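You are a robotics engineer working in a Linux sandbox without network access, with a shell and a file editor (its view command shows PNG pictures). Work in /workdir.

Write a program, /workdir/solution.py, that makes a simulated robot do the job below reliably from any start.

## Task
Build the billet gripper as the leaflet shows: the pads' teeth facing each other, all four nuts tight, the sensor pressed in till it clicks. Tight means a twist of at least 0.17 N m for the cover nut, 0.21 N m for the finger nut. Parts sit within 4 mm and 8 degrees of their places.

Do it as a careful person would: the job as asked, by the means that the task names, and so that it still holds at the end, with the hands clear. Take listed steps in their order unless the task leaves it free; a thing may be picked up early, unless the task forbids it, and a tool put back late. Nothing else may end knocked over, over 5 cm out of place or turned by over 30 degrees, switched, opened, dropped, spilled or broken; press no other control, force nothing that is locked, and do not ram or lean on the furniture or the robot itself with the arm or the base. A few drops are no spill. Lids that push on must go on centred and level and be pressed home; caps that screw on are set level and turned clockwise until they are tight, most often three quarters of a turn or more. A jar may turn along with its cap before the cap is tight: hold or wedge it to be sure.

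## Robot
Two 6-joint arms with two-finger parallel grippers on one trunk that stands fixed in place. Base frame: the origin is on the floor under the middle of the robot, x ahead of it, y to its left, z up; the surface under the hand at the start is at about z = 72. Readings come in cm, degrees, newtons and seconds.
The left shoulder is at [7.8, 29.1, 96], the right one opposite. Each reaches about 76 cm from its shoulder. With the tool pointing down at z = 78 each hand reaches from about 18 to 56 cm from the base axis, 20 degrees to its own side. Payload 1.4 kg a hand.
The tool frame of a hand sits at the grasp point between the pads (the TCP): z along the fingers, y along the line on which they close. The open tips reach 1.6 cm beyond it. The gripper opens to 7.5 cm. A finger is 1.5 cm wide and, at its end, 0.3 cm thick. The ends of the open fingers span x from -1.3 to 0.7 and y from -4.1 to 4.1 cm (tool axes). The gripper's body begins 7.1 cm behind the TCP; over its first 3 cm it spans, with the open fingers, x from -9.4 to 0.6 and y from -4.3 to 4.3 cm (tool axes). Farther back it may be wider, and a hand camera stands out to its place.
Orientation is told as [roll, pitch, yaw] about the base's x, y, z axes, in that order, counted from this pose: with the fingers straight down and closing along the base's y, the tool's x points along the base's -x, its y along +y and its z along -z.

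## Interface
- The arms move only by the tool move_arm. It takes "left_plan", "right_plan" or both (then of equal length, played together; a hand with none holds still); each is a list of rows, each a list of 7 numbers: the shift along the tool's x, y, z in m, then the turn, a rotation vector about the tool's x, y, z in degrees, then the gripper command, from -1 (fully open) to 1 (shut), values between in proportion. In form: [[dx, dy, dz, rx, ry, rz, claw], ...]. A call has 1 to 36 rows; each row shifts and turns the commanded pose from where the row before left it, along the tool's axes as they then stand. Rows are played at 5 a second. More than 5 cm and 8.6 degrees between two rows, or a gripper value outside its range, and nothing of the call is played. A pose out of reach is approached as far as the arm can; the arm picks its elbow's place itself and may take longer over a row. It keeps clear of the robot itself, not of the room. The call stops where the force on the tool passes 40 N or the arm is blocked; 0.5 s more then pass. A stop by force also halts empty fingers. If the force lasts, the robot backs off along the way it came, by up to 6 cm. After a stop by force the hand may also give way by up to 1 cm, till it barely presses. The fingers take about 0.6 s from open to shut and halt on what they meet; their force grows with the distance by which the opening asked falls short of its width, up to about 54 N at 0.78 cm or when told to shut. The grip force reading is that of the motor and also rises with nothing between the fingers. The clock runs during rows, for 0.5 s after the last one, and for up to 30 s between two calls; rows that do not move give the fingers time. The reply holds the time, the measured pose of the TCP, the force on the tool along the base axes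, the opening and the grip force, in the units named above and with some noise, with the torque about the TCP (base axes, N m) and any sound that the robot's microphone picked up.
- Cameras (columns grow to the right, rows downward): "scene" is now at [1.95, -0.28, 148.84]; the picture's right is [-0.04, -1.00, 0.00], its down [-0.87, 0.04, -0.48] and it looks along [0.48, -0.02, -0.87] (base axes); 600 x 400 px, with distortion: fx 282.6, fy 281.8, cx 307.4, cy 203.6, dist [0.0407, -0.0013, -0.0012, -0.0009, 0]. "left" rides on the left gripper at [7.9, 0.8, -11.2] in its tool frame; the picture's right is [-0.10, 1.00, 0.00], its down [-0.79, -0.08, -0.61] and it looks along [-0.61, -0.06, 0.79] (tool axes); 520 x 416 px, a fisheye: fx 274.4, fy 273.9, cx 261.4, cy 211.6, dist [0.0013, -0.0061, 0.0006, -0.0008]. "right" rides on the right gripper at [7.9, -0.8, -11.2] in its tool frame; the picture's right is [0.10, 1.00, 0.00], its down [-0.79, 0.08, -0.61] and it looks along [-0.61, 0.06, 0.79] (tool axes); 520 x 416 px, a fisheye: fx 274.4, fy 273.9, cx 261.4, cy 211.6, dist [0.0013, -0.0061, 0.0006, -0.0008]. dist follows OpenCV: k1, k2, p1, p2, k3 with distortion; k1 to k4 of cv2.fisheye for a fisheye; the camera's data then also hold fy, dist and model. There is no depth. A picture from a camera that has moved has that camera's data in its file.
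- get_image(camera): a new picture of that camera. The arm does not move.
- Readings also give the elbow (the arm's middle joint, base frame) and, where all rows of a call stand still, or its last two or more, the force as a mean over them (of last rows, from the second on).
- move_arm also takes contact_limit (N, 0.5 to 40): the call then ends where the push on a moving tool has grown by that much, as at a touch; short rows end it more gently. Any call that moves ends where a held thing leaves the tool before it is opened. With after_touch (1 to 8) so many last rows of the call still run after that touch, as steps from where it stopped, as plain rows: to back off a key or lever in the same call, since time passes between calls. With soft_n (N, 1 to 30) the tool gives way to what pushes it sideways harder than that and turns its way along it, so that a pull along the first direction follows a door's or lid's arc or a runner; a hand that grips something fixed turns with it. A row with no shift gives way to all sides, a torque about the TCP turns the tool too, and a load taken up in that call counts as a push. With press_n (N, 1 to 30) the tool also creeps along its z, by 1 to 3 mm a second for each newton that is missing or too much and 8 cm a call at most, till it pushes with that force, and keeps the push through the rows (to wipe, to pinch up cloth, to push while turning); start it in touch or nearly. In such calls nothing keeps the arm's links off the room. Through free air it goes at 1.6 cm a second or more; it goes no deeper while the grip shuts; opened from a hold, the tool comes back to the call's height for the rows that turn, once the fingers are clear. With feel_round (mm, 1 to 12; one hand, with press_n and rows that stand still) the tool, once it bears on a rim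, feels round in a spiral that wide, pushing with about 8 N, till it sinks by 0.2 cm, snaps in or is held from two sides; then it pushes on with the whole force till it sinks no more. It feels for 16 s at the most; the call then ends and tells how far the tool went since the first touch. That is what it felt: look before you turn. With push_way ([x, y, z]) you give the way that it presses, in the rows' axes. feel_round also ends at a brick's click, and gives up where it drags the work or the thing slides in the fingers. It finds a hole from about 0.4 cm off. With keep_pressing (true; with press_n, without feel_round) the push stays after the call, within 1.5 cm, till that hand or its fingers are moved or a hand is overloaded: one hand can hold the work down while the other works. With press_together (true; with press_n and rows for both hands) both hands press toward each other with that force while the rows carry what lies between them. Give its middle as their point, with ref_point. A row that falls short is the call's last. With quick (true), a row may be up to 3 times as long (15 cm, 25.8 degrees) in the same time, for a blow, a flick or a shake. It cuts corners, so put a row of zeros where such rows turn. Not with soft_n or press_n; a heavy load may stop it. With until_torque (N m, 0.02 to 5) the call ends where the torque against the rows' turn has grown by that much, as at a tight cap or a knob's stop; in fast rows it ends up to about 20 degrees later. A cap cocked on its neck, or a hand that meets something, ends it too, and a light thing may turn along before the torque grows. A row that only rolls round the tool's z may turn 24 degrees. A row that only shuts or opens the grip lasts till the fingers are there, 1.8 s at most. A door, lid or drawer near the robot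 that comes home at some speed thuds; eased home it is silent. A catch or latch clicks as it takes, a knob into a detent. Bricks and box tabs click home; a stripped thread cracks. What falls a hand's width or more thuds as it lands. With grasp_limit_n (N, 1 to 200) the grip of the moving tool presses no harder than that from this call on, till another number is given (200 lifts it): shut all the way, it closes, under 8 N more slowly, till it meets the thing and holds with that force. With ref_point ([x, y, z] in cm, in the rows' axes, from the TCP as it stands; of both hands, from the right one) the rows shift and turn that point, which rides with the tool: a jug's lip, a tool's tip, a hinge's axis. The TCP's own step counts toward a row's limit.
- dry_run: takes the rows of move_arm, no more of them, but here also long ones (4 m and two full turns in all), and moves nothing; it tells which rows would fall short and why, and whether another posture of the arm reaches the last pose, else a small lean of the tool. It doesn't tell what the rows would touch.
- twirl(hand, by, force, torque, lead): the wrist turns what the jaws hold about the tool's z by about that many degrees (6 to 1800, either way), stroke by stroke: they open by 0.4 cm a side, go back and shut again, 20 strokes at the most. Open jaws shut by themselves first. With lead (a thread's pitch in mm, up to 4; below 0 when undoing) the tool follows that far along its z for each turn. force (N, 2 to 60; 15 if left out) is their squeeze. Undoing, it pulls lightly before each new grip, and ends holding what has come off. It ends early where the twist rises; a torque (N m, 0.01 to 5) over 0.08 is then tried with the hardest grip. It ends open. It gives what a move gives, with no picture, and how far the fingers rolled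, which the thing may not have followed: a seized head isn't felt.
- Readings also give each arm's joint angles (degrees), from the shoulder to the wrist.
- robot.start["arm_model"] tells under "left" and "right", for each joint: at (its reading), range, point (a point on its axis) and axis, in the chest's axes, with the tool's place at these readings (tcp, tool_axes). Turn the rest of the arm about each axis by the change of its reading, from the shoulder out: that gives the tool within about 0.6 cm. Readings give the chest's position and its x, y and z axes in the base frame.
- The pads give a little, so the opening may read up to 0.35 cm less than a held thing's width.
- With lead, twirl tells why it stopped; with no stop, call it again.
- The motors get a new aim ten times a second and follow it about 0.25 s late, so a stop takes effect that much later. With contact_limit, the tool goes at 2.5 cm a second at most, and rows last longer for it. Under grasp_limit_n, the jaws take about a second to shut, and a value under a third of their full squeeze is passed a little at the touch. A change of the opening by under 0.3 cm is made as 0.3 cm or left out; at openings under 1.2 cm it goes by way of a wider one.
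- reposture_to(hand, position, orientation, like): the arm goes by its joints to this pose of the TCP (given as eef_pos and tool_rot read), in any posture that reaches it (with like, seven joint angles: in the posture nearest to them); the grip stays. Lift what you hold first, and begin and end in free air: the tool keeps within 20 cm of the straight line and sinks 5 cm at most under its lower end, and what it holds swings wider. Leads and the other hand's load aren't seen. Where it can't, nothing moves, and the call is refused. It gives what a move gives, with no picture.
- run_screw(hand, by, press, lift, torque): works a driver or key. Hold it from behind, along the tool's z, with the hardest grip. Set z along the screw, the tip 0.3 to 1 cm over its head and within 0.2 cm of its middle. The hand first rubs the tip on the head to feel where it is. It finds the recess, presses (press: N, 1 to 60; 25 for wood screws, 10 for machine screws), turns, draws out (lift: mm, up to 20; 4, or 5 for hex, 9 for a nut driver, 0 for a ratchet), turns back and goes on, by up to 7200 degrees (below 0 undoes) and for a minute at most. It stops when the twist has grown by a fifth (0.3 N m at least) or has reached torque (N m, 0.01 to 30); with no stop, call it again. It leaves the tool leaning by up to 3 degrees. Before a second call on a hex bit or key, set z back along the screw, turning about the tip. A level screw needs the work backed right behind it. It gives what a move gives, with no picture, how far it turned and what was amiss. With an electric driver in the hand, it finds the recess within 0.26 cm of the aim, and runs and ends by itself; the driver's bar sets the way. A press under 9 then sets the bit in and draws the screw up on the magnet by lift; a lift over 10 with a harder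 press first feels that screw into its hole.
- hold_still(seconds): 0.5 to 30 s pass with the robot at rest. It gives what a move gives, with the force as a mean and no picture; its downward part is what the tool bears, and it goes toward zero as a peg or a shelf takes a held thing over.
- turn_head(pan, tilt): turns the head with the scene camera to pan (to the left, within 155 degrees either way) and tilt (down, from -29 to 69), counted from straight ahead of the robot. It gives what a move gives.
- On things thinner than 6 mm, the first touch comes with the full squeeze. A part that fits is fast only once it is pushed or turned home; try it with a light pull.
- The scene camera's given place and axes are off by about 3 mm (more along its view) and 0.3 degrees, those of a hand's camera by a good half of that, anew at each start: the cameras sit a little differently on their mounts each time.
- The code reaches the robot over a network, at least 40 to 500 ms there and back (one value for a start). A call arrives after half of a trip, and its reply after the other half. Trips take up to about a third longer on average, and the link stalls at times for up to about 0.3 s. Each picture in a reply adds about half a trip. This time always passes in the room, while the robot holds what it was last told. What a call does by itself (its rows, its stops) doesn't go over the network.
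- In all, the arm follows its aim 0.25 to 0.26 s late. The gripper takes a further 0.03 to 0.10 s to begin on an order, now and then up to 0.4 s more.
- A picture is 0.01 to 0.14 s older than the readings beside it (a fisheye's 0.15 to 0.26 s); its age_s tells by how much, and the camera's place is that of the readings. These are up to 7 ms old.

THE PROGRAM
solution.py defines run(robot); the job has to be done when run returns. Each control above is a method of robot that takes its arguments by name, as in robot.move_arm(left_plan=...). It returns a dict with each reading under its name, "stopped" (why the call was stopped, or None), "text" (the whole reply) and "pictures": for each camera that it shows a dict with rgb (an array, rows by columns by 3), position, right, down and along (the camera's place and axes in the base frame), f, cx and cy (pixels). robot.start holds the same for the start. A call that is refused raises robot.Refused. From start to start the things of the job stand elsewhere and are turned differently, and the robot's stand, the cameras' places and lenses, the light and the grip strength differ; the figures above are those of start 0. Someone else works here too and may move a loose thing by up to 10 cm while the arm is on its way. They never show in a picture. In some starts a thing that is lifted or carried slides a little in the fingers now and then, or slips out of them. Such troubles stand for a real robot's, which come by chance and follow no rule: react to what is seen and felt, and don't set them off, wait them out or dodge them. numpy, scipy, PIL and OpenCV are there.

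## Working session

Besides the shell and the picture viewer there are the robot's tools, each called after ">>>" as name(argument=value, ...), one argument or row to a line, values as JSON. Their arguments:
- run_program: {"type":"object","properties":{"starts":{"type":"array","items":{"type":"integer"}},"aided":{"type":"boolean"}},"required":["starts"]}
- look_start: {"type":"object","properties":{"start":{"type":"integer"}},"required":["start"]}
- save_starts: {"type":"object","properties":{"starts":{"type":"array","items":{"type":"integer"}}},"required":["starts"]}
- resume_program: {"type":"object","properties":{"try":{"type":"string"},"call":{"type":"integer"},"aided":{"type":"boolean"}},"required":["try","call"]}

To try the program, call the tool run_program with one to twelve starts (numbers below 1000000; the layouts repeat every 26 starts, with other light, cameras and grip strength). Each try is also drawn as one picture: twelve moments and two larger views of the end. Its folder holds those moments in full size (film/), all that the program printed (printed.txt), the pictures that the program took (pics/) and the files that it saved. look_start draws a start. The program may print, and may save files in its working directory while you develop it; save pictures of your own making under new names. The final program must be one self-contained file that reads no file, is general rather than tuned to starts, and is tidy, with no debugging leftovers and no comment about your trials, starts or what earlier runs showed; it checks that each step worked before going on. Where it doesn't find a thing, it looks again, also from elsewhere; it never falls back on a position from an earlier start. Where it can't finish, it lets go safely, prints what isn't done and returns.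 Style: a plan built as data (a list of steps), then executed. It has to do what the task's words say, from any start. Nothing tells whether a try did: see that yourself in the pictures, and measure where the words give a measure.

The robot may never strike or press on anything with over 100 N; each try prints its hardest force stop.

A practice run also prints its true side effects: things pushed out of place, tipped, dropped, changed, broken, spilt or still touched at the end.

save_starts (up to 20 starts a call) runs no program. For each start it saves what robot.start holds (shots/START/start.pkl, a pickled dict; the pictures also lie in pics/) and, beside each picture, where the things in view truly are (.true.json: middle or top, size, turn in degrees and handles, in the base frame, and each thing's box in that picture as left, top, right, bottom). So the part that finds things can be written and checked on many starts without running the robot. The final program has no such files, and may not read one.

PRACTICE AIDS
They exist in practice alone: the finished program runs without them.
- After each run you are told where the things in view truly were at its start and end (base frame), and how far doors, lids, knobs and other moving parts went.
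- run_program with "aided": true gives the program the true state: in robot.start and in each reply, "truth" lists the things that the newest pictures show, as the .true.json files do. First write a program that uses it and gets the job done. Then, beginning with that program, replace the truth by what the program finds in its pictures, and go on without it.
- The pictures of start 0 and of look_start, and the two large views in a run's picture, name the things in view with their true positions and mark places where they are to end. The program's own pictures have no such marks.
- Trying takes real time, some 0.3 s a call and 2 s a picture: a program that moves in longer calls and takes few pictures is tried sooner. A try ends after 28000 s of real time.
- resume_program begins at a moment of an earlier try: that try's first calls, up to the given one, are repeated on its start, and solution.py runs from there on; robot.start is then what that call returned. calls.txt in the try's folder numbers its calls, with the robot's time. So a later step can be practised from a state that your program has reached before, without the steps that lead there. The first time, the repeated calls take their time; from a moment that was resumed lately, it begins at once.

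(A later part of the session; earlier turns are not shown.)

```bash
cd /workdir && cat src/7_fit*
```

```text
# ---------------------------------------------------------------- handling the parts

SPOTS = np.mgrid[-0.7:0.71:0.035, -0.7:0.71:0.035].reshape(2, -1).T
SUPPORT_PLAY = spread(0.15, 0.06, 0, 0, 0, 0.7)


def place_in_housing(step):
    """Where the leaflet shows a step's part."""
    supports = [other for other in STEPS if other.name == step.support]
    return place_in_housing(supports[0]) @ step.seat if supports else step.seat


class Aim:
    """A held part and the seat that it is meant for."""

    def __init__(self, arm, support, seat, planned):
        self.arm, self.thing, self.support, self.viewers, self.marks = arm, arm.load, support, [arm], []
        self.rim, self.drift, self.chances = -np.inf, np.zeros(3), None
        self.relative = min((seat @ turn('z', spin) for spin in self.thing.kind.spins),
                            key=lambda relative: gap(support.pose @ relative, planned)[1])

    def seat(self):
        return self.support.pose @ self.relative

    def tool(self, height, x=0.0, y=0.0):
        """The tool pose that holds the part so far over and beside its seat."""
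        return shift(x, y, height) @ self.seat() @ inverse(self.thing.pose)

    def nose(self):
        return apply(self.thing.pose, self.thing.kind.nose)

    def off(self):
        """How far the part's nose is from its seat, and the part's turn from there in degrees."""
        return -self.arm.miss(self.tool(0), self.nose()) / [1, 1, 1, RAD, RAD, RAD]

    def arc(self, level):
        """If the shoulder alone lowers the part to a level: its turn, the part's x, y and heading there,
        and how these follow the wrist's three joints."""
        J = jacobian(self.arm.side, self.arm.true_joints(), self.nose())
        J[3:] /= RAD
        off, slope = self.off(), J[:, 1] / J[2, 1]
        return ((level - off[2]) / J[2, 1], (off + slope * (level - off[2]))[[0, 1, 5]],
                (J - np.outer(slope, J[2]))[[0, 1, 5], 3:])

    def steer(self, level, spot):
        """Turns the wrist until the shoulder's arc would take the part to this spot of the level."""
        arm = self.arm
        within = np.array([0.05, 0.05, 99 if self.thing.kind.spins == ROUND else 5 / self.thing.kind.size.max()])
        for k in range(5):
            _, landing, J = self.arc(level)
            miss, J = (np.r_[spot, 0] - self.drift - landing) / within, J / within[:, None]
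            if np.linalg.norm(miss) < 1 + 0.2 * k:
                return
            used = [0, 1, 2] if abs(miss[2]) > 0.7 else [0, 1]
            change = np.zeros(6)
            change[3:][used] = np.linalg.lstsq(J[:, used], miss, rcond=None)[0]
            change[3:] *= np.linalg.norm(J * change[3:], axis=0) > 0.6
            arm.nudge(change)

    def swing(self, level, pace=0.4):
        """Takes the part to a level with the shoulder, the wrist resting in the middle of its friction."""
        arm, change = self.arm, np.zeros(6)
        change[1] = self.arc(level)[0]
        taut = np.where([0, 1, 0, 1, 1, 1], arm.q + arm.trail(arm.q, np.sign(change)), arm.command)
        rows = 1 + int(abs(change[1]) / pace)
        arm.play(*(taut + change * k / rows for k in range(rows + 1)))

    def poise(self, level):
        """Holds the part square, a little over a level, with the joints relaxed, and weighs where its seat may be."""
        self.arm.settle(self.tool(level + 0.6), self.nose(), (0.25, 0.3, 0.8), tries=2)
        self.arm.play(self.arm.q + self.arm.trail(self.arm.q, 0))
        knowledge, nose = self.arm.knowledge, pose(apply(self.seat(), self.thing.kind.nose))
        J = (adjoint(inverse(nose)) @ (knowledge.frame(self.thing)[1] - knowledge.frame(self.support)[1]))[:2]
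        doubt = J @ knowledge.doubt @ J.T + 0.08 ** 2 * np.eye(2)
        trace('poise', np.sqrt(np.diag(doubt)))
        self.rim, self.chances = -np.inf, (1 + (SPOTS @ np.linalg.inv(doubt) * SPOTS).sum(1) / 5) ** -3

    def tap(self, level, spot=None):
        """Lifts the part clear of all that it has touched, lowers it on a spot or the likeliest one, and tells where it stops."""
        clear = max(level, self.rim)
        for _ in range(3):
            if self.off()[2] < clear + 0.25:
                self.swing(clear + 0.6, 1)
        spot = SPOTS[self.chances.argmax()] if spot is None else spot
        self.steer(level, spot)
        meant = self.arc(level)[1]
        self.swing(level - 0.8)
        stop = self.off()[:3]
        trace('tap', spot, meant, self.arc(level)[1], self.off())
        self.drift += 0.4 * (np.clip(self.arc(level)[1] - meant, -0.5, 0.5) - self.drift)
        self.chances *= 1 - 0.9 * np.exp(-((SPOTS - stop[:2]) ** 2).sum(1) / 0.12 ** 2)
        self.rim = max(self.rim, stop[2])
        return stop


class Fitter(Bench):
    """Fetches the parts and fits them."""

    def __init__(self, robot):
        super().__init__(robot)
        self.built = {}

    def seat(self, step):
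        return self.built[step.support].pose @ step.seat

    # -------- choosing

    def free_spots(self, thing, rests, berth=0.0, count=10):
        """For each rest: poses on the bare table, clear of everything else, in which a thing could be set down."""
        kind = thing.kind
        taken = np.zeros(EXTENT, np.uint8)
        for other in self.standing():
            if other is not thing:
                fill(taken, cells(apply(other.pose, other.kind.shape.corners())), 1)
        fill(taken, cells(apply(self.housing.pose, square(-9.5 - berth, 5.5 + berth, -12 - berth, 12 + berth, 0))), 1)
        width = cv2.distanceTransform((self.top & (taken == 0)).astype(np.uint8), cv2.DIST_L2, 5) * CELL
        points, clear = places()[::4, ::4].reshape(-1, 3), width[::4, ::4].ravel()
        size = np.ptp(apply(rests[-1], kind.shape.corners()), axis=0)[:2]
        reach = np.array([np.linalg.norm((points - shoulder(arm.side))[:, :2], axis=1) for arm in self.arms])
        merit = np.minimum(clear - np.hypot(*size) / 2, 4) - 0.15 * np.abs(reach.min(0) - 38) \
            - 0.3 * np.maximum(reach.max(0) - 54, 0) * (reach.max(0) < 66)
        merit[(clear < size.min() / 2 + 2) | (points[:, 0] < 22)] = -np.inf
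        spots = []
        while len(spots) < count / len(rests) ** 0.5 and np.isfinite(merit.max()):
            spots.append(points[merit.argmax()])
            merit[np.linalg.norm(points - spots[-1], axis=1) < 8] = -np.inf

        def fits(T):
            return width[tuple(np.clip(cells(apply(T, kind.shape.points[::4])), 0, EXTENT - 1).astype(int).T)].min() > 1.3

        sites = [[shift(*spot[:2], self.table()) @ turn('z', heading) @ rest
                  for spot in spots for heading in range(0, kind.period(rest), 10 if size.max() > 15 else 20) or [0]] for rest in rests]
        return list(filter(None, (list(filter(fits, poses)) for poses in sites)))

    def plan(self, thing, step, favourite=None):
        obstacles = self.obstacles(thing)
        carry = plan_carry(thing, self.seat(step), step.rise, [], self.arms, obstacles, favourite)
        if carry is None or carry.cost > 7:
            carry = plan_carry(thing, self.seat(step), step.rise,
                               self.free_spots(thing, thing.kind.way_up(thing.pose)), self.arms, obstacles, favourite)
        return carry

    def choose(self, step):
        """The part that is easiest to bring to its seat, and the first carry. Where there is none, it makes way for one."""
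        for k in range(7):
            self.search(step.kind, self.needed(step.kind) if k else 1)
            carries = [(thing, carry) for thing in self.spares(step.kind) if (carry := self.plan(thing, step))]
            if carries:
                return min(carries, key=lambda pair: pair[1].cost)
            if k == 0:
                for thing in self.spares(step.kind):
                    self.upset.add(thing.kind)
                    self.inspect_any(thing.centre())
            elif not (k < 3 and self.make_room(step.kind) or any(map(self.shove, self.spares(step.kind)))):
                break
        raise Trouble('no %s is within reach' % step.kind.name)

    def search(self, kind, count):
        """Looks for missing things with the head, then with the hands: first where the head's view is blocked."""
        if len(self.spares(kind)) >= count:
            return
        hidden = self.allowed & ~self.survey()
        points = places()[::32, ::32][self.allowed[::32, ::32]]
        dark = cv2.GaussianBlur(hidden.astype(np.float32), (0, 0), 20)[::32, ::32][self.allowed[::32, ::32]]
        merit = np.minimum(dark, 0.15) - np.linalg.norm(points - self.housing.centre(), axis=1) / 200
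        if kind in self.last_seen:
            merit += 0.5 * ramp(np.linalg.norm((points - self.last_seen[kind])[:, :2], axis=1), 25, 0)
        while len(self.spares(kind)) < count and np.isfinite(merit.max()):
            point = points[merit.argmax()]
            merit[np.linalg.norm(points - point, axis=1) < (13 if self.inspect_any(point) else 1)] = -np.inf
        if not self.spares(kind):
            raise Trouble('no %s is to be seen' % kind.name)

    def inspect_any(self, point):
        """Looks at a place with the nearer hand that can; tells whether one could."""
        for arm in sorted(self.arms, key=lambda arm: np.linalg.norm(shoulder(arm.side) - point)):
            try:
                return self.inspect(arm, point, arm.tool())
            except Trouble:
                continue
        return None

    # -------- picking up and setting down

    def inspect(self, arm, point, then, across=np.zeros(3)):
        """Looks closely, from well above and across a direction, at what lies round a point."""
        tools, costs = (np.concatenate(parts) for parts in zip(*(self.viewpoints(arm, point, d) for d in (21, 26, 32, 39))))
        if not len(tools):
            raise Trouble('the %s hand cannot get a view' % arm.name)
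        rays = (tools @ arm.mount)[:, :3, 3] - point
        distance = np.linalg.norm(rays, axis=1)
        detour = np.abs(arm.joints_at(tools) - arm.joints_at(then)).max(1)
        sight = self.obstacles(*self.loose()).above(point + rays[:, None] * np.linspace(0.08, 0.6, 20)[:, None], 0.8).min(1)
        arm.claw = -1.0
        self.travel(arm, tools[np.argmin(0.5 * costs + detour / 30 + distance / 8 + 8 * ramp(rays[:, 2] / distance, 0.8, 0.2)
                                         + 5 * ramp(sight, 1, -2) + 8 * np.abs(rays @ across) / distance)])
        picture, _ = self.look(arm)
        self.take_stock(picture, point, 17)
        return picture

    def reach(self, arm, goal, within):
        """Goes down to a pose from just above it; after a miss once more, allowing for the miss."""
        allowance = np.array([0, 0, 0.15])
        for _ in range(2):
            arm.glide(pose(allowance) @ goal)
            first = arm.miss(goal, (0, 0, TIP))[:3]
            if np.linalg.norm(first) > 1:
                break
            arm.settle(goal, within=within, tries=3)
            if np.abs(arm.miss(goal, (0, 0, TIP))[:3]).max() < within[1] + 0.22:
                return
            trace('reach again', first, arm.miss(goal, (0, 0, TIP))[:3])
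            allowance += 0.7 * first
            arm.glide(self.over(arm, goal, 1.8), wait=1)
        arm.resync()
        arm.bar(goal)
        raise Trouble('the %s hand does not get down to its place' % arm.name)

    def gone(self, arm, thing):
        """Looks at a thing; tells whether its place is in view and it is not there."""
        picture, (seen,) = self.look(arm, thing)
        points = apply(inverse(self.camera(picture)) @ thing.pose, thing.kind.shape.points)
        return not seen and picture.shows(points, thing).mean() > 0.5

    def pick(self, thing, carry):
        """Takes hold of a thing and lifts it; tells whether it was still where it had been seen."""
        arm, grasp = carry.arm, carry.grasp
        relative = inverse(thing.pose) @ carry.source.tool
        arm.open_to(max(carry.source.opening, 4.5) if self.obstacles().clearance(
            (shift(z=2.5) @ carry.source.tool)[None], 4.5) > 0.5 else carry.source.opening)
        self.travel(arm, self.over(arm, carry.source.tool, 2.5))
        if self.gone(arm, thing) or gap(thing.pose @ relative, carry.source.tool)[0] > 1:
            return False
        arm.open_to(carry.source.opening)
        arm.settle(self.over(arm, thing.pose @ relative, 2.2), within=(0.12, 0.4, 2.0))
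        if self.gone(arm, thing):
            return False
        meant = thing.pose @ relative
        self.reach(arm, meant, (0.08, 0.1, 1.5))
        trace('pick miss', arm.miss(meant, (0, 0, TIP)) * [1, 1, 1, 57, 57, 57])
        arm.set_jaws(0)
        trace('closed', arm.opening, grasp.grip.width)
        if not -0.45 < arm.opening - grasp.grip.width < 0.25:
            thing.missed.append(grasp.grip)
            arm.set_jaws(carry.source.opening)
            self.withdraw(arm)
            return False
        swung = 1 + abs(grasp.grip.skew) / 4
        self.knowledge.hold(thing, arm, meant, grasp.held, spread(0.07 * swung, 0.02, 0.07 * swung, 0.5, 0.7 * swung, 0.5))
        arm.load, arm.width = thing, arm.opening
        self.withdraw(arm, 2.5)
        self.check_load(arm)
        return True

    def withdraw(self, arm, height=3.0):
        why = arm.glide(self.over(arm, arm.tool(), height), wait=2)
        if why:
            raise Trouble('the %s hand was stopped: %s' % (arm.name, why))

    def check_load(self, arm, *others, viewer=None):
        """Measures the held thing, allowing for more slip if it is not where it was; tells whether it was seen."""
        thing = arm.load
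        if arm.opening < arm.width - 0.3:
            raise Trouble('the %s has slipped out of the hand' % thing.kind.name)
        picture, _ = self.look(viewer or arm, *others)
        for slip in (0, 0.1, 0.4):
            self.knowledge.loosen(thing, spread(slip, 0, slip, 0, 25 * slip, 0))
            seen = self.measure(picture, thing)
            if seen is not False:
                return bool(seen)
        return False

    def let_go(self, arm, opening):
        arm.load = None
        arm.resync()
        arm.set_jaws(opening)

    def set_down(self, arm, target):
        thing = arm.load
        self.travel(arm, shift(z=3) @ target.thing @ inverse(thing.pose))
        self.check_load(arm)
        goal = target.thing @ inverse(thing.pose)
        arm.glide(shift(z=0.5) @ goal)
        arm.glide(shift(z=-0.15) @ goal, pace=0.1)
        where = thing.world()
        self.let_go(arm, target.opening)
        self.put(thing, where, 0.2)
        self.withdraw(arm)

    def take(self, thing, carry, plan):
        """Looks closely at a thing, plans again with what that shows, and picks it up; gives the carry if it worked."""
        self.last_seen[thing.kind] = thing.centre()
        picture = self.inspect(carry.arm, thing.centre(), carry.source.tool)
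        if thing in self.loose() and thing.kind.attitude(thing.pose):
            picture = self.inspect(carry.arm, thing.centre(), carry.source.tool, thing.pose[:3, 2] * (1 - UP))
        carry = thing in self.loose() and self.measure(picture, thing) and plan(carry.arm)
        trace('carry', thing.kind.name, *((carry.arm.name, carry.cost, 'final' if carry.final else 'relay', carry.grasp.grip, tilt_of(carry.source.tool), tilt_of(carry.target.tool)) if carry else ['none']))
        if carry and self.pick(thing, carry):
            return carry
        self.upset.add(thing.kind)
        return None

    def fetch(self, step):
        """Gets a part into a hand that can take it to its seat."""
        for _ in range(12):
            thing, carry = self.choose(step)
            carry = self.take(thing, carry, lambda arm: self.plan(thing, step, arm))
            if carry and carry.final:
                return carry
            if carry:
                self.set_down(carry.arm, carry.target)
        raise Trouble('the %s could not be picked up' % step.kind.name)

    def hemmed_in(self, kind, earlier):
        """The spare parts near the housing that would be hard to reach once these steps are done."""
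        coming = [Thing(step.kind, pose(off) @ self.housing.pose @ place_in_housing(step), None)
                  for step in earlier for off in circle(0, 0, 1, 0, 4)]
        later = Obstacles([self.housing] + coming, self.wall, self.table())
        return [thing for thing in self.spares(kind)
                if np.linalg.norm(thing.centre() - self.housing.centre()) < 22 + kind.size.max() / 2
                and min(site_costs(kind, [thing.pose], arm, grasps(kind), later, 2.5)[0].min() for arm in self.arms) > 3]

    def move_aside(self, thing):
        """Sets a part down well away from the housing and from the others; tells whether that could be planned."""
        step = next(step for step in STEPS[::-1] if step.kind is thing.kind)

        def plan(favourite=None):
            return plan_carry(thing, self.housing.pose @ place_in_housing(step), step.rise,
                              self.free_spots(thing, thing.kind.way_up(thing.pose), 6), self.arms,
                              self.obstacles(thing), favourite, aside=True)

        planned = plan()
        if planned and (carry := self.take(thing, planned, plan)):
            self.set_down(carry.arm, carry.target)
        return bool(planned)

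    def make_room(self, kind):
        """Moves aside a part that lies next to a spare one of this kind; tells whether there was one."""
        for thing in self.spares(kind):
            others = [other for part in PARTS for other in self.spares(part) if other is not thing]
            distances = [np.linalg.norm(apply(other.pose, other.kind.shape.points) - thing.centre(), axis=1).min() for other in others]
            for k in np.argsort(distances):
                if distances[k] < 9 + kind.size.max() / 2 and self.move_aside(others[k]):
                    return True
        return False

    def shove(self, thing):
        """Pushes a thing that cannot be picked up to a better place; tells whether that could be planned."""
        ways = [way for length in (3, 5, 8) for way in circle(0, 0, length, 0, 18)
                if self.top[tuple(np.clip(cells(thing.centre() + way * (1 + 3 / length)), 0, EXTENT - 1).astype(int))]]
        planned = plan_shove(thing, ways, self.arms, self.obstacles(thing), self.obstacles())
        if not planned:
            return False
        (arm, start, stroke), before = planned, thing.centre()
        trace('shove', arm.name, apply(start, (0, 0, 1.6)) - before, stroke, np.arccos(-start[2, 2]) / RAD)
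        arm.open_to(0)
        self.travel(arm, self.over(arm, start, 2.5))
        if not self.gone(arm, thing):
            start = shift(*(thing.centre() - before)[:2]) @ start
            arm.settle(self.over(arm, start, 2), within=(0.15, 0.4, 2))
            start = shift(z=-np.clip(self.obstacles(thing).clearance(start[None], 0)[0] - 0.2, 0, 1)) @ start
            arm.glide(start)
            trace('behind', arm.miss(start, (0, 0, 1.6))[:3])
            arm.glide(pose(stroke) @ start, pace=0.12, wait=2)
            trace('shoved', arm.miss(pose(stroke) @ start, (0, 0, 1.6))[:3], arm.reply[arm.name + '_force'])
            arm.glide(pose(stroke * (1 - 0.5 / np.linalg.norm(stroke)) + 0.5 * UP) @ start)
            self.withdraw(arm, 4)
        self.upset.add(thing.kind)
        self.inspect_any(before + stroke / 2)
        return True

    def clear_for(self, steps):
        """Finds all the parts, and moves aside those that the growing assembly would put out of reach."""
        for k, step in enumerate(steps):
            if step.kind in (later.kind for later in steps[k + 1:]):
                continue
            self.search(step.kind, step.kind.count)
            for _ in range(4 if k else 0):
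                for thing in self.hemmed_in(step.kind, steps[:k])[-1:]:
                    if not self.move_aside(thing):
                        self.inspect_any(thing.centre())

    def put_back(self, arm):
        """Sets whatever a hand holds down on a free spot."""
        thing, held, options = arm.load, inverse(arm.load.pose), []
        grasp = Grasp(held, held, arm.width, Grip(None, 0, arm.width))
        for spots in self.free_spots(thing, thing.kind.rests, count=25):
            raised = [shift(z=0.4) @ spot for spot in spots]
            costs, spins, openings = site_costs(thing.kind, raised, arm, [grasp], self.obstacles(), 3.0)
            options += [(cost + 2 * thing.kind.attitude(spot) + np.linalg.norm(spot[:3, 3] - thing.centre()) / 30,
                         Stop(spot @ spin, None, opening))
                        for cost, spot, spin, opening in zip(costs[:, 0], spots, spins[:, 0], openings[:, 0]) if np.isfinite(cost)]
        if not options:
            raise Trouble('there is no place for the %s' % thing.kind.name)
        self.set_down(arm, min(options, key=lambda option: option[0])[1])

    def recover(self):
        """After a mishap: takes the hands clear, empties them and looks at everything anew."""
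        for arm in self.arms:
            arm.resync()
            if arm.load:
                self.upset.add(arm.load.kind)
            if arm.load and arm.opening < arm.width - 0.3:
                self.last_seen[arm.load.kind] = arm.tool()[:3, 3]
                self.knowledge.things.remove(arm.load)
                arm.load = None
            if not arm.load and arm.claw > 0.9:
                arm.set_jaws(arm.opening + 1.0)
            if self.obstacles().clearance(arm.tool()[None], arm.opening, 1.2)[0] < 4:
                self.withdraw(arm, 4)
        if all(arm.out() for arm in self.arms):
            self.park(*self.arms)
        for arm in self.arms:
            if arm.load:
                self.put_back(arm)
        self.survey()

    # -------- fitting

    def call_witness(self, arm, point):
        """Brings the other hand's camera to see the held part from another side; lists that arm if it can."""
        other, thing = self.other(arm), arm.load
        tools, costs = (np.concatenate(parts) for parts in zip(*(self.viewpoints(other, point, d) for d in (20, 24, 29, 35, 42))))
        rays = point - (tools @ other.mount)[:, :3, 3]
        distance = np.linalg.norm(rays, axis=1)
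        own = (point - (arm.tool() @ arm.mount)[:3, 3])[:2]
        across = np.abs(rays[:, 0] * own[1] - rays[:, 1] * own[0]) / np.linalg.norm(own) / distance
        merit = 6 * np.minimum(across, 0.75) - distance / 6 - 0.4 * costs
        hand, points = gripper_shape(arm.opening), apply(thing.pose, thing.kind.shape.points[::3])
        options = []
        for k in np.argsort(-merit)[:250]:
            if len(options) < 25 and self.apart(other, other.joints_at(tools[k])) > APART + 1:
                eye = apply(inverse(arm.tool()), (tools[k] @ other.mount)[:3, 3])
                options.append((merit[k] - 4 * hand.hides(points, eye, 0.1).mean(), k))
        for _, k in sorted(options, reverse=True)[:8]:
            if self.route(other, tools[k])[1] > APART:
                self.travel(other, tools[k], beside=True)
                return [other]
        return []

    def watch(self, aim_at):
        """Measures the held part and its support with both hands' cameras; tells whether one of them saw the part."""
        seen = [self.check_load(aim_at.arm, *aim_at.marks, viewer=viewer) for viewer in aim_at.viewers]
        trace('watch', seen, aim_at.off())
        return any(seen)

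    def line_up(self, step, arm, planned):
        """Holds the part over its seat and measures both, from two sides where the other hand can help."""
        thing, support = arm.load, self.built[step.support]
        aim_at = Aim(arm, support, step.seat, planned)
        if support is not self.housing:
            riders = [self.built[step.clamps]] if step.clamps else []
            self.knowledge.loosen(support, SUPPORT_PLAY, *riders)
            aim_at.marks = [support, *riders]
        self.travel(arm, aim_at.tool(step.rise + 1.4))
        trace('hover', aim_at.off())
        self.watch(aim_at)
        aim_at.viewers += self.call_witness(arm, apply(thing.world(), thing.kind.nose))
        self.watch(aim_at)
        spare = [aim_at.tool(height, x, y) for height in (step.rise + 1, -1) for x, y, _ in circle(0, 0, 1.5, 0, 4)]
        spare = [q for q in arm.joints_at(np.array(spare)) if np.isfinite(q).all()]
        if aim_at.viewers[1:] and not arm.gets_past(spare):
            trace('witness goes')
            self.park(aim_at.viewers.pop())
        arm.glide(aim_at.tool(step.rise + 0.7), wait=2)
        if not self.watch(aim_at):
            raise Trouble('the %s is not seen in the hand' % thing.kind.name)
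        return aim_at

    def insert(self, step, aim_at, short):
        """Taps the part on the rim till it sinks, and works it down to this height over its seat; tells whether it got there."""
        arm, level = aim_at.arm, step.rise
        for taps in (14, 8, 8):
            aim_at.poise(level)
            if not any(aim_at.tap(level)[2] < level - 0.3 for _ in range(taps)):
                break
            while aim_at.off()[2] > short + 0.15:
                before = aim_at.off()[2]
                arm.glide(aim_at.tool(max(before - 1.5, short - 0.4)), pace=0.12)
                trace('down', aim_at.off())
                if aim_at.off()[2] > before - 1:
                    break
            for force in ((0, 0, -4), (-1.5, 0, -5), (1.5, 0, -5)):
                if aim_at.off()[2] > short + 0.25:
                    arm.push(self.housing.pose[:3, :3] @ force, aim_at.nose())
                    trace('pushed', aim_at.off())
            if abs(aim_at.off()[2] - short) > 0.25:
                self.knowledge.loosen(arm.load, spread(0.2, 0, 0.2, 0, 2, 0))
                self.watch(aim_at)
            level = aim_at.off()[2]
            if level < short + 0.25:
                if np.linalg.norm(aim_at.off()[:2]) > 0.2:
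                    arm.play(arm.q + arm.trail(arm.q, 0))
                    arm.settle(aim_at.tool(level), aim_at.nose(), (0.12, 0.3, 2), tries=3)
                    trace('centred', aim_at.off())
                return True
        return False

    def settle_in(self, thing, height=0.0, lean=0.2, play=1.0):
        """Notes that a fitted part is so far over its seat, and how far it may lean and have turned."""
        self.knowledge.lay(thing, shift(z=height) @ self.seat(thing.step),
                           spread(0.06, 0.06, 0.06 + lean / 30, lean, lean, play), self.built[thing.step.support])

    def leave(self, step, carry, height=0.0):
        arm, thing = carry.arm, carry.arm.load
        self.let_go(arm, carry.target.opening)
        thing.fitted, thing.step, self.built[step.name] = True, step, thing
        self.settle_in(thing, height, thing.kind.lean)
        self.withdraw(arm, step.rise + 0.3)
        if not self.confirm(arm, thing):
            self.last_seen[thing.kind] = thing.centre()
            self.upset.add(thing.kind)
            self.knowledge.things.remove(self.built.pop(step.name))
            raise Trouble('the %s is not in its place' % step.name)

    def reclaim(self, step, height):
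        """Whether the step's part is on its seat: fitted before, or lost over it and seen to have landed there."""
        point = apply(self.seat(step), step.kind.nose)
        if step.name not in self.built and np.linalg.norm(self.last_seen.get(step.kind, np.inf) - point) < 6:
            picture = self.inspect_any(point)
            thing = self.knowledge.add(step.kind, self.seat(step))
            thing.fitted, thing.step = True, step
            self.settle_in(thing, height, max(thing.kind.lean, 1))
            if picture and self.confirm(picture.arm, thing):
                self.built[step.name] = thing
            else:
                self.knowledge.things.remove(thing)
        return step.name in self.built

    def confirm(self, arm, thing):
        """Whether a fitted part is seen where it should be, from here or from two other sides."""
        point, eyes = apply(thing.pose, thing.kind.nose), []
        while not self.look(arm, thing)[1][0]:
            if len(eyes) == 2:
                return False
            eyes.append((arm.tool() @ arm.mount)[:3, 3])
            tools, costs = (np.concatenate(parts) for parts in zip(*(self.viewpoints(arm, point, d) for d in (19, 23, 28))))
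            places = (tools @ arm.mount)[:, :3, 3]
            novelty = np.minimum(np.linalg.norm(places[:, None] - eyes, axis=2).min(1), 12)
            arm.claw = -1.0
            self.travel(arm, tools[np.argmax(novelty - costs - np.linalg.norm(places - point, axis=1) / 2 + places[:, 2] / 4)])
        return True
```

View /workdir/runs/067_start42/film.png

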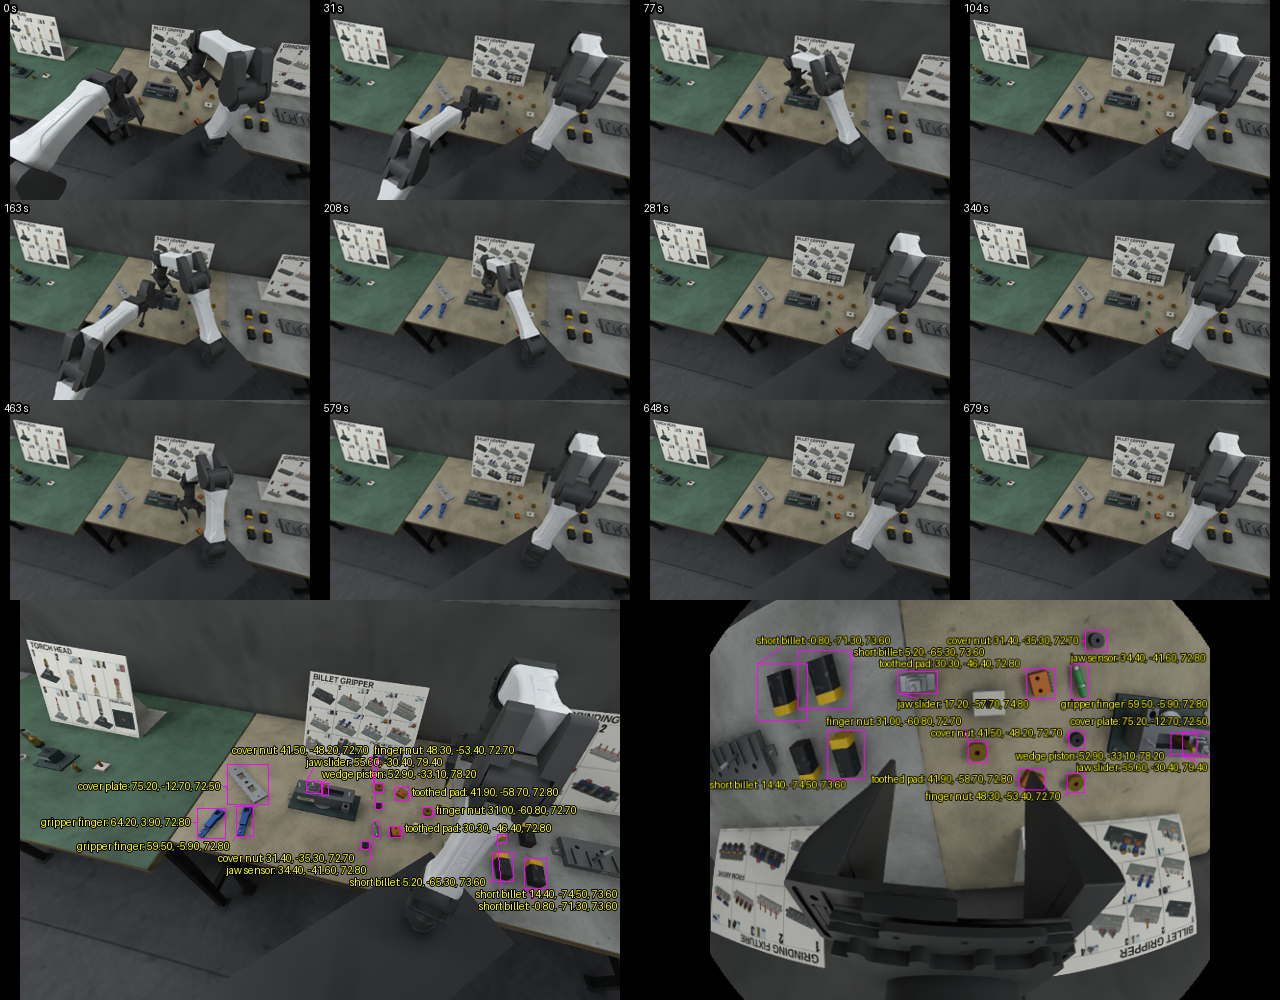

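```bash
cd /workdir && cat src/6_look* | head -330
```

```text
# ---------------------------------------------------------------- looking and getting about

APART = 2.5


def legs_through(corners):
    return [np.linspace(a, b, 2 + int(np.abs(b - a).max() / 1.5)) for a, b in zip(corners, corners[1:])]


class Bench:
    """The work place: what stands where, how to look at it, and how to get a hand there."""

    def __init__(self, robot):
        self.robot, self.knowledge = robot, Knowledge()
        self.arms = [Arm(robot, name, self.knowledge) for name in SIDES]
        self.housing, self.top, self.paper, self.allowed, self.wall = None, None, None, None, []
        self.last_seen, self.upset, self.refuted = {}, set(), []
        for arm in self.arms:
            picture = self.picture(arm)
            arm.mount = inverse(arm.told) @ picture.told
            self.measure_mount(picture)
            arm.resync()

    def other(self, arm):
        return self.arms[arm is self.arms[0]]

    def loose(self, kind=None):
        return [thing for thing in self.knowledge.things
                if not thing.fitted and thing.holder is None and kind in (None, thing.kind)]

    def table(self):
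        return TABLE if self.housing is None else self.housing.pose[2, 3] - 0.12

    def needed(self, kind):
        return kind.count - sum(thing.kind is kind for thing in self.knowledge.things if thing.fitted or thing.holder)

    def spares(self, kind):
        """The likeliest loose things of a kind, no more of them than are still needed."""
        return sorted(self.loose(kind), key=lambda thing: -thing.score)[:self.needed(kind)]

    def standing(self):
        """All that stands on the table, without the doubtful finds of a kind whose number is full."""
        return [thing for thing in self.knowledge.things if thing.holder is None
                and (thing.fitted or thing.score > 0.58 and self.needed(thing.kind) or thing in self.spares(thing.kind))]

    def obstacles(self, *without):
        things = [thing for thing in self.standing() if thing not in without]
        return Obstacles(things, self.wall, self.table())

    # -------- pictures

    def picture(self, arm):
        """A new picture from a hand's camera, or from the head's for None, once the arm has stopped swaying."""
        time.sleep(0.3)
        camera = arm.name if arm else 'scene'
        picture = Picture(self.robot.get_image(camera=camera)['pictures'][camera])
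        picture.arm = arm
        return picture

    def camera(self, picture):
        return self.knowledge.camera(picture.arm, picture)[0]

    def screen(self, picture, loose=True):
        """Notes what may block the picture's view: the arms and the things known so far."""
        back = inverse(self.camera(picture))
        picture.screens = [(thing, thing.kind.shape, back @ thing.world(), 0.08) for thing in self.knowledge.things
                           if loose or thing.fitted or thing.holder]
        for arm in self.arms:
            picture.screens.append((None, gripper_shape(arm.opening), back @ arm.tool(), 0.15 if picture.arm else 2))
            if arm is not picture.arm:
                picture.screens.append((None, arm.shape(), back, 0.5))
        picture.screens.append((None, SHELF, back, 0.5))

    def measure(self, picture, thing, least=0.45, trust=True):
        """Fits a thing's edges near where it is expected and learns from that; tells whether it was there."""
        self.screen(picture)
        shape = thing.kind.shape
        expected, H, doubt = self.knowledge.expect(picture.arm, picture, thing)
        points, pixels, _, weights = picture.outline(shape, expected, thing)
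        if weights.sum() < (50 if thing is self.housing else 10):
            return None
        motion = picture.motion(expected, points, pixels)
        blur = np.sqrt(np.einsum('nij,jk,nik->n', motion, doubt, motion).mean())
        fits = [picture.fit(shape, expected, doubt, None, thing, (2.5, 1.5, 1, 0.7, 0.7)[2 if blur < 1.2 else 0:])]
        if blur > 2 or fits[0].quality < 0.55:
            start = picture.slide(shape, expected, int(np.clip(3 * blur, 6, 45)), thing)
            fits.append(picture.fit(shape, expected, doubt, start, thing, (4, 2.5, 1.5, 1, 0.7, 0.7)[1 if blur < 6 else 0:]))
        fit = max(fits, key=lambda fit: fit.quality)
        away = untwist(inverse(expected) @ fit.pose)
        surprise = np.sqrt(away @ np.linalg.solve(doubt, away))
        trace('measure', picture, thing, fit, blur, surprise)
        if trust and picture.arm and fit.quality > 0.55:
            if thing.holder and surprise > 3.5:
                self.knowledge.loosen(thing, spread(0.3, 0.03, 0.3, 0.5, 4, 0.5))
                return self.measure(picture, thing, least, False)
            if surprise > 4.5 and thing in [self.housing] + self.loose():
                self.knowledge.distrust(picture.arm, surprise / 2)
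                if thing is not self.housing:
                    self.knowledge.loosen(thing, spread(0.1, 0.1, 0.1, 1, 1, 1))
                return self.measure(picture, thing, least, False)
        if fit.quality < least or surprise > 6:
            return False
        self.knowledge.learn(expected, H, doubt, fit)
        return True

    def measure_mount(self, picture):
        """Learns from the open fingertips how the camera sits on its hand."""
        picture.screens = []
        expected, H, doubt = self.knowledge.expect_fingertips(picture.arm)
        fit = max((picture.fit(FINGERTIPS, expected, doubt, start, None, (4, 2.5, 1.5, 1, 0.7, 0.7))
                   for start in (None, picture.slide(FINGERTIPS, expected, 10))), key=lambda fit: fit.quality)
        if fit.quality > 0.55:
            self.knowledge.learn(expected, H, doubt, fit)

    def look(self, arm, *things):
        """Takes a picture and measures the housing, where it is near, and these things in it."""
        picture = self.picture(arm)
        if np.linalg.norm(self.camera(picture)[:3, 3] - self.housing.centre()) < 38:
            self.measure(picture, self.housing)
        return picture, [self.measure(picture, thing) for thing in things]

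    def perched(self, picture, centre, radius, inside):
        """The small parts that the picture shows lying on the fitted cover. From then on they count as blocking its view."""
        covers = [thing for thing in self.knowledge.things if thing.fitted and thing.kind is COVER]
        kinds = [kind for kind in PARTS if kind in self.upset and kind.size.max() < 6 and self.needed(kind)]
        if not (covers and kinds):
            return []
        corners, deck = apply(covers[0].pose, COVER.shape.corners()), np.zeros(EXTENT, np.uint8)
        fill(deck, cells(corners), 1)
        camera, height = self.camera(picture), corners[:, 2].max() + 0.1 - TABLE
        view = TopView(picture, shift(z=-height) @ camera, self.top, centre, radius)
        view.colours['table'] = view.seen
        finds = [find._replace(pose=shift(z=height) @ find.pose)
                 for find in view.find(kinds, inside & (deck > 0), kinds if picture.arm else ()) if find.score > 0.55]
        picture.screens += [(find, find.kind.shape, inverse(camera) @ find.pose, 0.2) for find in finds]
        return finds

    def take_stock(self, picture, centre=None, radius=None):
        """Replaces what is known of the loose things in view by what the picture shows."""
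        self.screen(picture, loose=False)
        camera, known = self.camera(picture), self.loose()
        inside = np.ones(EXTENT, bool) if centre is None else np.linalg.norm((places() - centre)[..., :2], axis=2) < radius - 3
        fitted = [thing.kind for thing in self.knowledge.things if thing.fitted]
        kinds = [kind for kind in PARTS + (BLOCK,) if fitted.count(kind) < kind.count]
        finds, view = self.perched(picture, centre, radius, inside), TopView(picture, camera, self.top, centre, radius)
        for find in finds + view.find(kinds, self.allowed & inside, [kind for kind in self.upset if picture.arm or kind.size.max() > 4]):
            where = apply(find.pose, find.kind.middle)
            if self.paper[tuple(np.clip(cells(where).astype(int), 0, EXTENT - 1))]:
                continue
            clear = picture.shows(apply(inverse(camera) @ find.pose, find.kind.shape.points), find).mean()
            twins = [thing for thing in known if thing.kind is find.kind
                     and np.linalg.norm(thing.centre() - where) < 2 + find.kind.size.max() / 4]
            if twins:
                known.remove(twins[0])
                if clear < 0.6 or (twins[0].verified and not picture.arm and np.linalg.norm(twins[0].centre() - where) < 1):
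                    continue
            elif find.score < 0.45 or len(self.knowledge.things) >= 23 or not picture.arm and any(
                    kind is find.kind and np.linalg.norm(place - where) < 3 for kind, place in self.refuted):
                continue
            thing = twins[0] if twins else self.knowledge.add(find.kind, find.pose)
            self.put(thing, find.pose)
            thing.score = find.score
            thing.verified = bool(picture.arm) and np.linalg.norm(camera[:3, 3] - where) < 30 and clear > 0.6
        for thing in known:
            where, points = thing.centre(), apply(inverse(camera) @ thing.pose, thing.kind.shape.points)
            near = centre is None or np.linalg.norm((where - centre)[:2]) < radius - 3 - thing.kind.size.max() / 2
            if near and picture.shows(points).mean() > 0.8 and (picture.arm or thing.kind is not BLOCK):
                self.knowledge.things.remove(thing)
                if picture.arm and thing.kind in self.upset:
                    self.refuted.append((thing.kind, where))
        return view

    def put(self, thing, T, slack=0.6):
        """Notes that a thing lies, in the rest that is nearest to this pose, on the table, the base plate or the cover."""
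        rest = thing.kind.rests[thing.kind.attitude(T)]
        axis = 0 if abs(rest[2, 2]) > 0.9 else 2
        heading = (np.arctan2(T[1, axis], T[0, axis]) - np.arctan2(rest[1, axis], rest[0, axis])) / RAD
        laid = shift(z=self.table()) @ turn('z', heading if thing.kind.period(rest) else 0) @ rest
        away = apply(T, thing.kind.middle) - apply(laid, thing.kind.middle)
        laid = shift(*away[:2]) @ laid
        over = (np.abs(apply(inverse(self.housing.pose) @ laid, thing.kind.shape.points))[:, :2] < PLATE[:2]).all(1).mean()
        over *= thing.kind in self.upset
        lean = 0.1 + 40 * (0 < over < 0.8) / thing.kind.size.max()
        height = DECK if away[2] > DECK - 2 else PLATE[2] * min(1.5 * over, 1)
        self.knowledge.lay(thing, shift(z=height) @ laid, spread(slack, slack, 0.3 if over else 0.03, lean, lean, 8 * slack), self.housing)

    # -------- the head's view

    def face(self, point):
        self.robot.turn_head(pan=float(np.arctan2(point[1], point[0]) / RAD),
                             tilt=float(min(np.arctan2(149 - TABLE, np.hypot(*point[:2])) / RAD, 68)))
        self.knowledge.head_moved()

    def find_housing(self):
        for target in (None, (52, 0), (40, -35), (40, 35), (15, -50), (15, 50)):
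            if target:
                self.face(target)
            picture = self.picture(None)
            self.screen(picture)
            finds = TopView(picture, picture.told).find([HOUSING])
            if finds and finds[0].score > 0.5:
                self.housing = self.knowledge.add(HOUSING, finds[0].pose)
                self.housing.fitted = True
                self.knowledge.lay(self.housing, finds[0].pose, spread(1, 1, 0.2, 0.02, 0.02, 2))
                return
        raise Trouble('the housing is nowhere to be seen')

    def map_table(self, picture):
        """Finds the extent of the table top and the leaflet that stands on it."""
        self.screen(picture, loose=False)
        view = TopView(picture, self.camera(picture))
        back, left, _ = np.moveaxis(apply(inverse(self.housing.pose), places()), -1, 0)
        paper = ((view.colours['white'] > 0.5) & (back > 7) & (back < 60) & (np.abs(left) < 38)).astype(np.uint8)
        outlines, _ = cv2.findContours(cv2.morphologyEx(paper, cv2.MORPH_CLOSE, disc(3)), cv2.RETR_EXTERNAL, cv2.CHAIN_APPROX_SIMPLE)
        cv2.drawContours(paper, outlines, -1, 1, -1)
        paper &= cv2.dilate(cv2.morphologyEx(paper, cv2.MORPH_OPEN, disc(15)), disc(8))
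        if paper.any():
            spots = cv2.convexHull(np.argwhere(paper))[:, 0]
            fill(paper, spots, 1)
            foot = np.c_[CORNER + spots * CELL, np.full(len(spots), TABLE + 2)]
            self.wall = [foot + k * (0.8 * self.housing.pose[:3, 0] + 2 * UP) for k in range(14)]
        near = (np.abs(back) < 36) & (np.abs(left) < 56)
        bare = cv2.morphologyEx((view.colours['table'] > 0.5).astype(np.uint8), cv2.MORPH_OPEN, disc(6))
        top = np.zeros_like(bare)
        fill(top, np.argwhere((bare > 0) & near & (paper == 0)), 1)
        self.paper = paper > 0
        self.top = (top > 0) & (paper == 0) & (view.seen > 0)
        self.allowed = near & (cv2.erode(paper, disc(10)) == 0) & ((cv2.dilate(top, disc(10)) > 0) | (view.seen == 0))

    def survey(self):
        """With the arms out of the way, sees from the head where everything is; gives the places in plain view."""
        self.park(*self.arms)
        if self.housing is None:
            self.find_housing()
            self.face(apply(self.housing.pose, (-5, 0, 0)))
        picture = self.picture(None)
        self.measure(picture, self.housing, 0.3)
        if self.top is None:
            self.map_table(picture)
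        return self.take_stock(picture).seen > 0

    # -------- moving

    def raised(self, arm, T, height, nearer=0.0):
        """The pose lifted to a height, and moved towards or from the shoulder as far as the reach demands."""
        inward = shoulder(arm.side)[:2] - T[:2, 3]
        options = np.array([shift(*((nearer + back) * inward / np.linalg.norm(inward)), max(height - T[2, 3], 0)) @ T
                            for back in sorted(np.arange(-12, 20, 0.5), key=abs)])
        return next(iter(options[arm.room_at(options) > 1.5]), T)

    def over(self, arm, T, height):
        return self.raised(arm, T, T[2, 3] + height)

    def apart(self, arm, q):
        """The least room between the two arms, with this one at q."""
        a, b = arm.balls(q), self.other(arm).balls()
        return (np.linalg.norm(a[:, None, :3] - b[:, :3], axis=2) - a[:, None, 3] - b[:, 3]).min()

    def route(self, arm, goal):
        """The corners of a free way in joint angles, no higher than the obstacles demand, and its room from the other arm."""
        obstacles, start = self.obstacles(), arm.tool()
        carried = arm.carried()
        top, home = max(start[2, 3], goal[2, 3]), aim(shoulder(arm.side) + (28, 0, 4), 0, 10)
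        ways = [(top + rise, nearer, []) for rise in (0, 2, 4, 7, 10, 14, 18, 23) for nearer in (0, 4)[:1 + (rise > 3)]]
        routes = ([self.raised(arm, start, height, nearer), *via, self.raised(arm, goal, height, nearer)]
                  for height, nearer, via in ways + [(92, 0, [home]), (100, 0, [home]), (96, 6, [home])])
        distance, angle = gap(start, goal)
        margin, height = (0.4, 0.3) if distance < 2.5 and angle < 12 else (1.2, 1.0)
        best, apart = None, min(self.apart(arm, arm.true_joints()), APART + 1)
        for route in routes:
            corners = [arm.true_joints()] + [arm.joints_at(T) for T in route + [goal]]
            if not np.isfinite(corners).all():
                continue
            legs = legs_through(corners)
            tools = [arm.tool(leg) for leg in legs]
            middle, free = np.vstack(tools[1:-1]), arm.room_at(np.vstack(tools))
            ends = [obstacles.clearance(leg, arm.opening, 0.2, carried) for leg in (tools[0], tools[-1][::-1])]
            nearest = min(self.apart(arm, q) for q in np.vstack(legs)[::3]) if self.other(arm).out() else np.inf
            faults = [height - obstacles.clearance(middle, arm.opening, margin, carried).min(),
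                      (TABLE + 7.5 - arm.lowest(middle).min()) / 12 * (distance > 10),
                      (min(free[0], free[-1], 1.5) - free.min() - 0.5) / 2,
                      *(min(heights[0], 0.3) - heights.min() - 0.2 for heights in ends),
                      0.2 - obstacles.clearance(middle, arm.opening, 0.2, carried).min()]
            if nearest < 10 and max(faults[1:]) < 0.8 and not arm.gets_past(corners[1:]):
                nearest = -np.inf
            fault = max(0.7 * np.tanh(max(faults[0], apart - nearest - 0.3) / 2), *faults[1:])
            trace('route', faults)
            if best is None or fault < best[0]:
                best = fault, corners, nearest
            if fault <= 0:
                break
        if best is None or best[0] > 0.8:
            raise Trouble('no free way for the %s hand' % arm.name)
        return best[1:]

    def lowered(self, arm, corners):
        """The same way as low as is safe, so that a load that slips has not far to fall.
        It stays above the loose things round it, since someone may have moved them."""
        tools = arm.tool(np.vstack(legs_through(corners)))
        tops = [apply(thing.pose, thing.kind.shape.corners())[:, 2].max() for thing in self.loose()
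                if np.linalg.norm(tools[:, :2, 3] - thing.centre()[:2], axis=1).min() < 18]
        obstacles, load = self.obstacles(), np.array([apply(T, arm.carried()) for T in tools])
        spare = np.min([obstacles.clearance(tools, arm.opening, 2.4), obstacles.above(load, 5).min(1),
                        arm.lowest(tools) - max([self.table() + 2.1] + tops)], 0) - 1.2
        drops = [(arm.room_at(shift(z=-drop) @ tools) > 1.5) & (drop <= spare) for drop in np.arange(0.5, 25, 0.5)]
        heights = tools[:, 2, 3] - 0.5 * np.cumprod(drops, 0).sum(0)
        heights[[0, -1]] = tools[[0, -1], 2, 3]
        marks = np.array([apply(T, [(0, 0, 0), (0, 8, 0), (-8, 0, -6)])[:, :2] for T in tools])
        along = np.r_[0, np.cumsum(np.linalg.norm(np.diff(marks, axis=0), axis=2).max(1))]
        tools[:, 2, 3] = np.minimum(tools[:, 2, 3], (heights - 1.5 * np.abs(along[:, None] - along)).max(1))
        kept = [0]
        for k in range(1, len(tools) - 1):
            if max(np.divide(gap(tools[kept[-1]], tools[k + 1]), (2.5, 4.5))) > 1 and gap(tools[kept[-1]], tools[k])[0] > 0.3:
                kept.append(k)
        return [*arm.joints_at(tools[kept]), corners[-1]]

    def travel(self, arm, goal, wait=3, beside=False):
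        """Takes the tool to a pose in free air, with the other arm out of the way unless it is to work beside it."""
        if not beside:
            self.park(self.other(arm))
        for _ in range(2):
            corners, _ = self.route(arm, goal)
            if arm.load and not beside:
                corners = self.lowered(arm, corners)
            readings = [q - arm.error(q) for before, q in zip(corners, corners[1:]) if np.abs(q - before).max() > 0.05]
            why = arm.follow(*readings, pace=1.0 if arm.load is None else 0.6, wait=wait)
            if why:
                raise Trouble('the %s hand was stopped on its way: %s' % (arm.name, why))
            if np.abs(arm.command - arm.q - arm.trail(arm.q, 0)).max() < 4:
```

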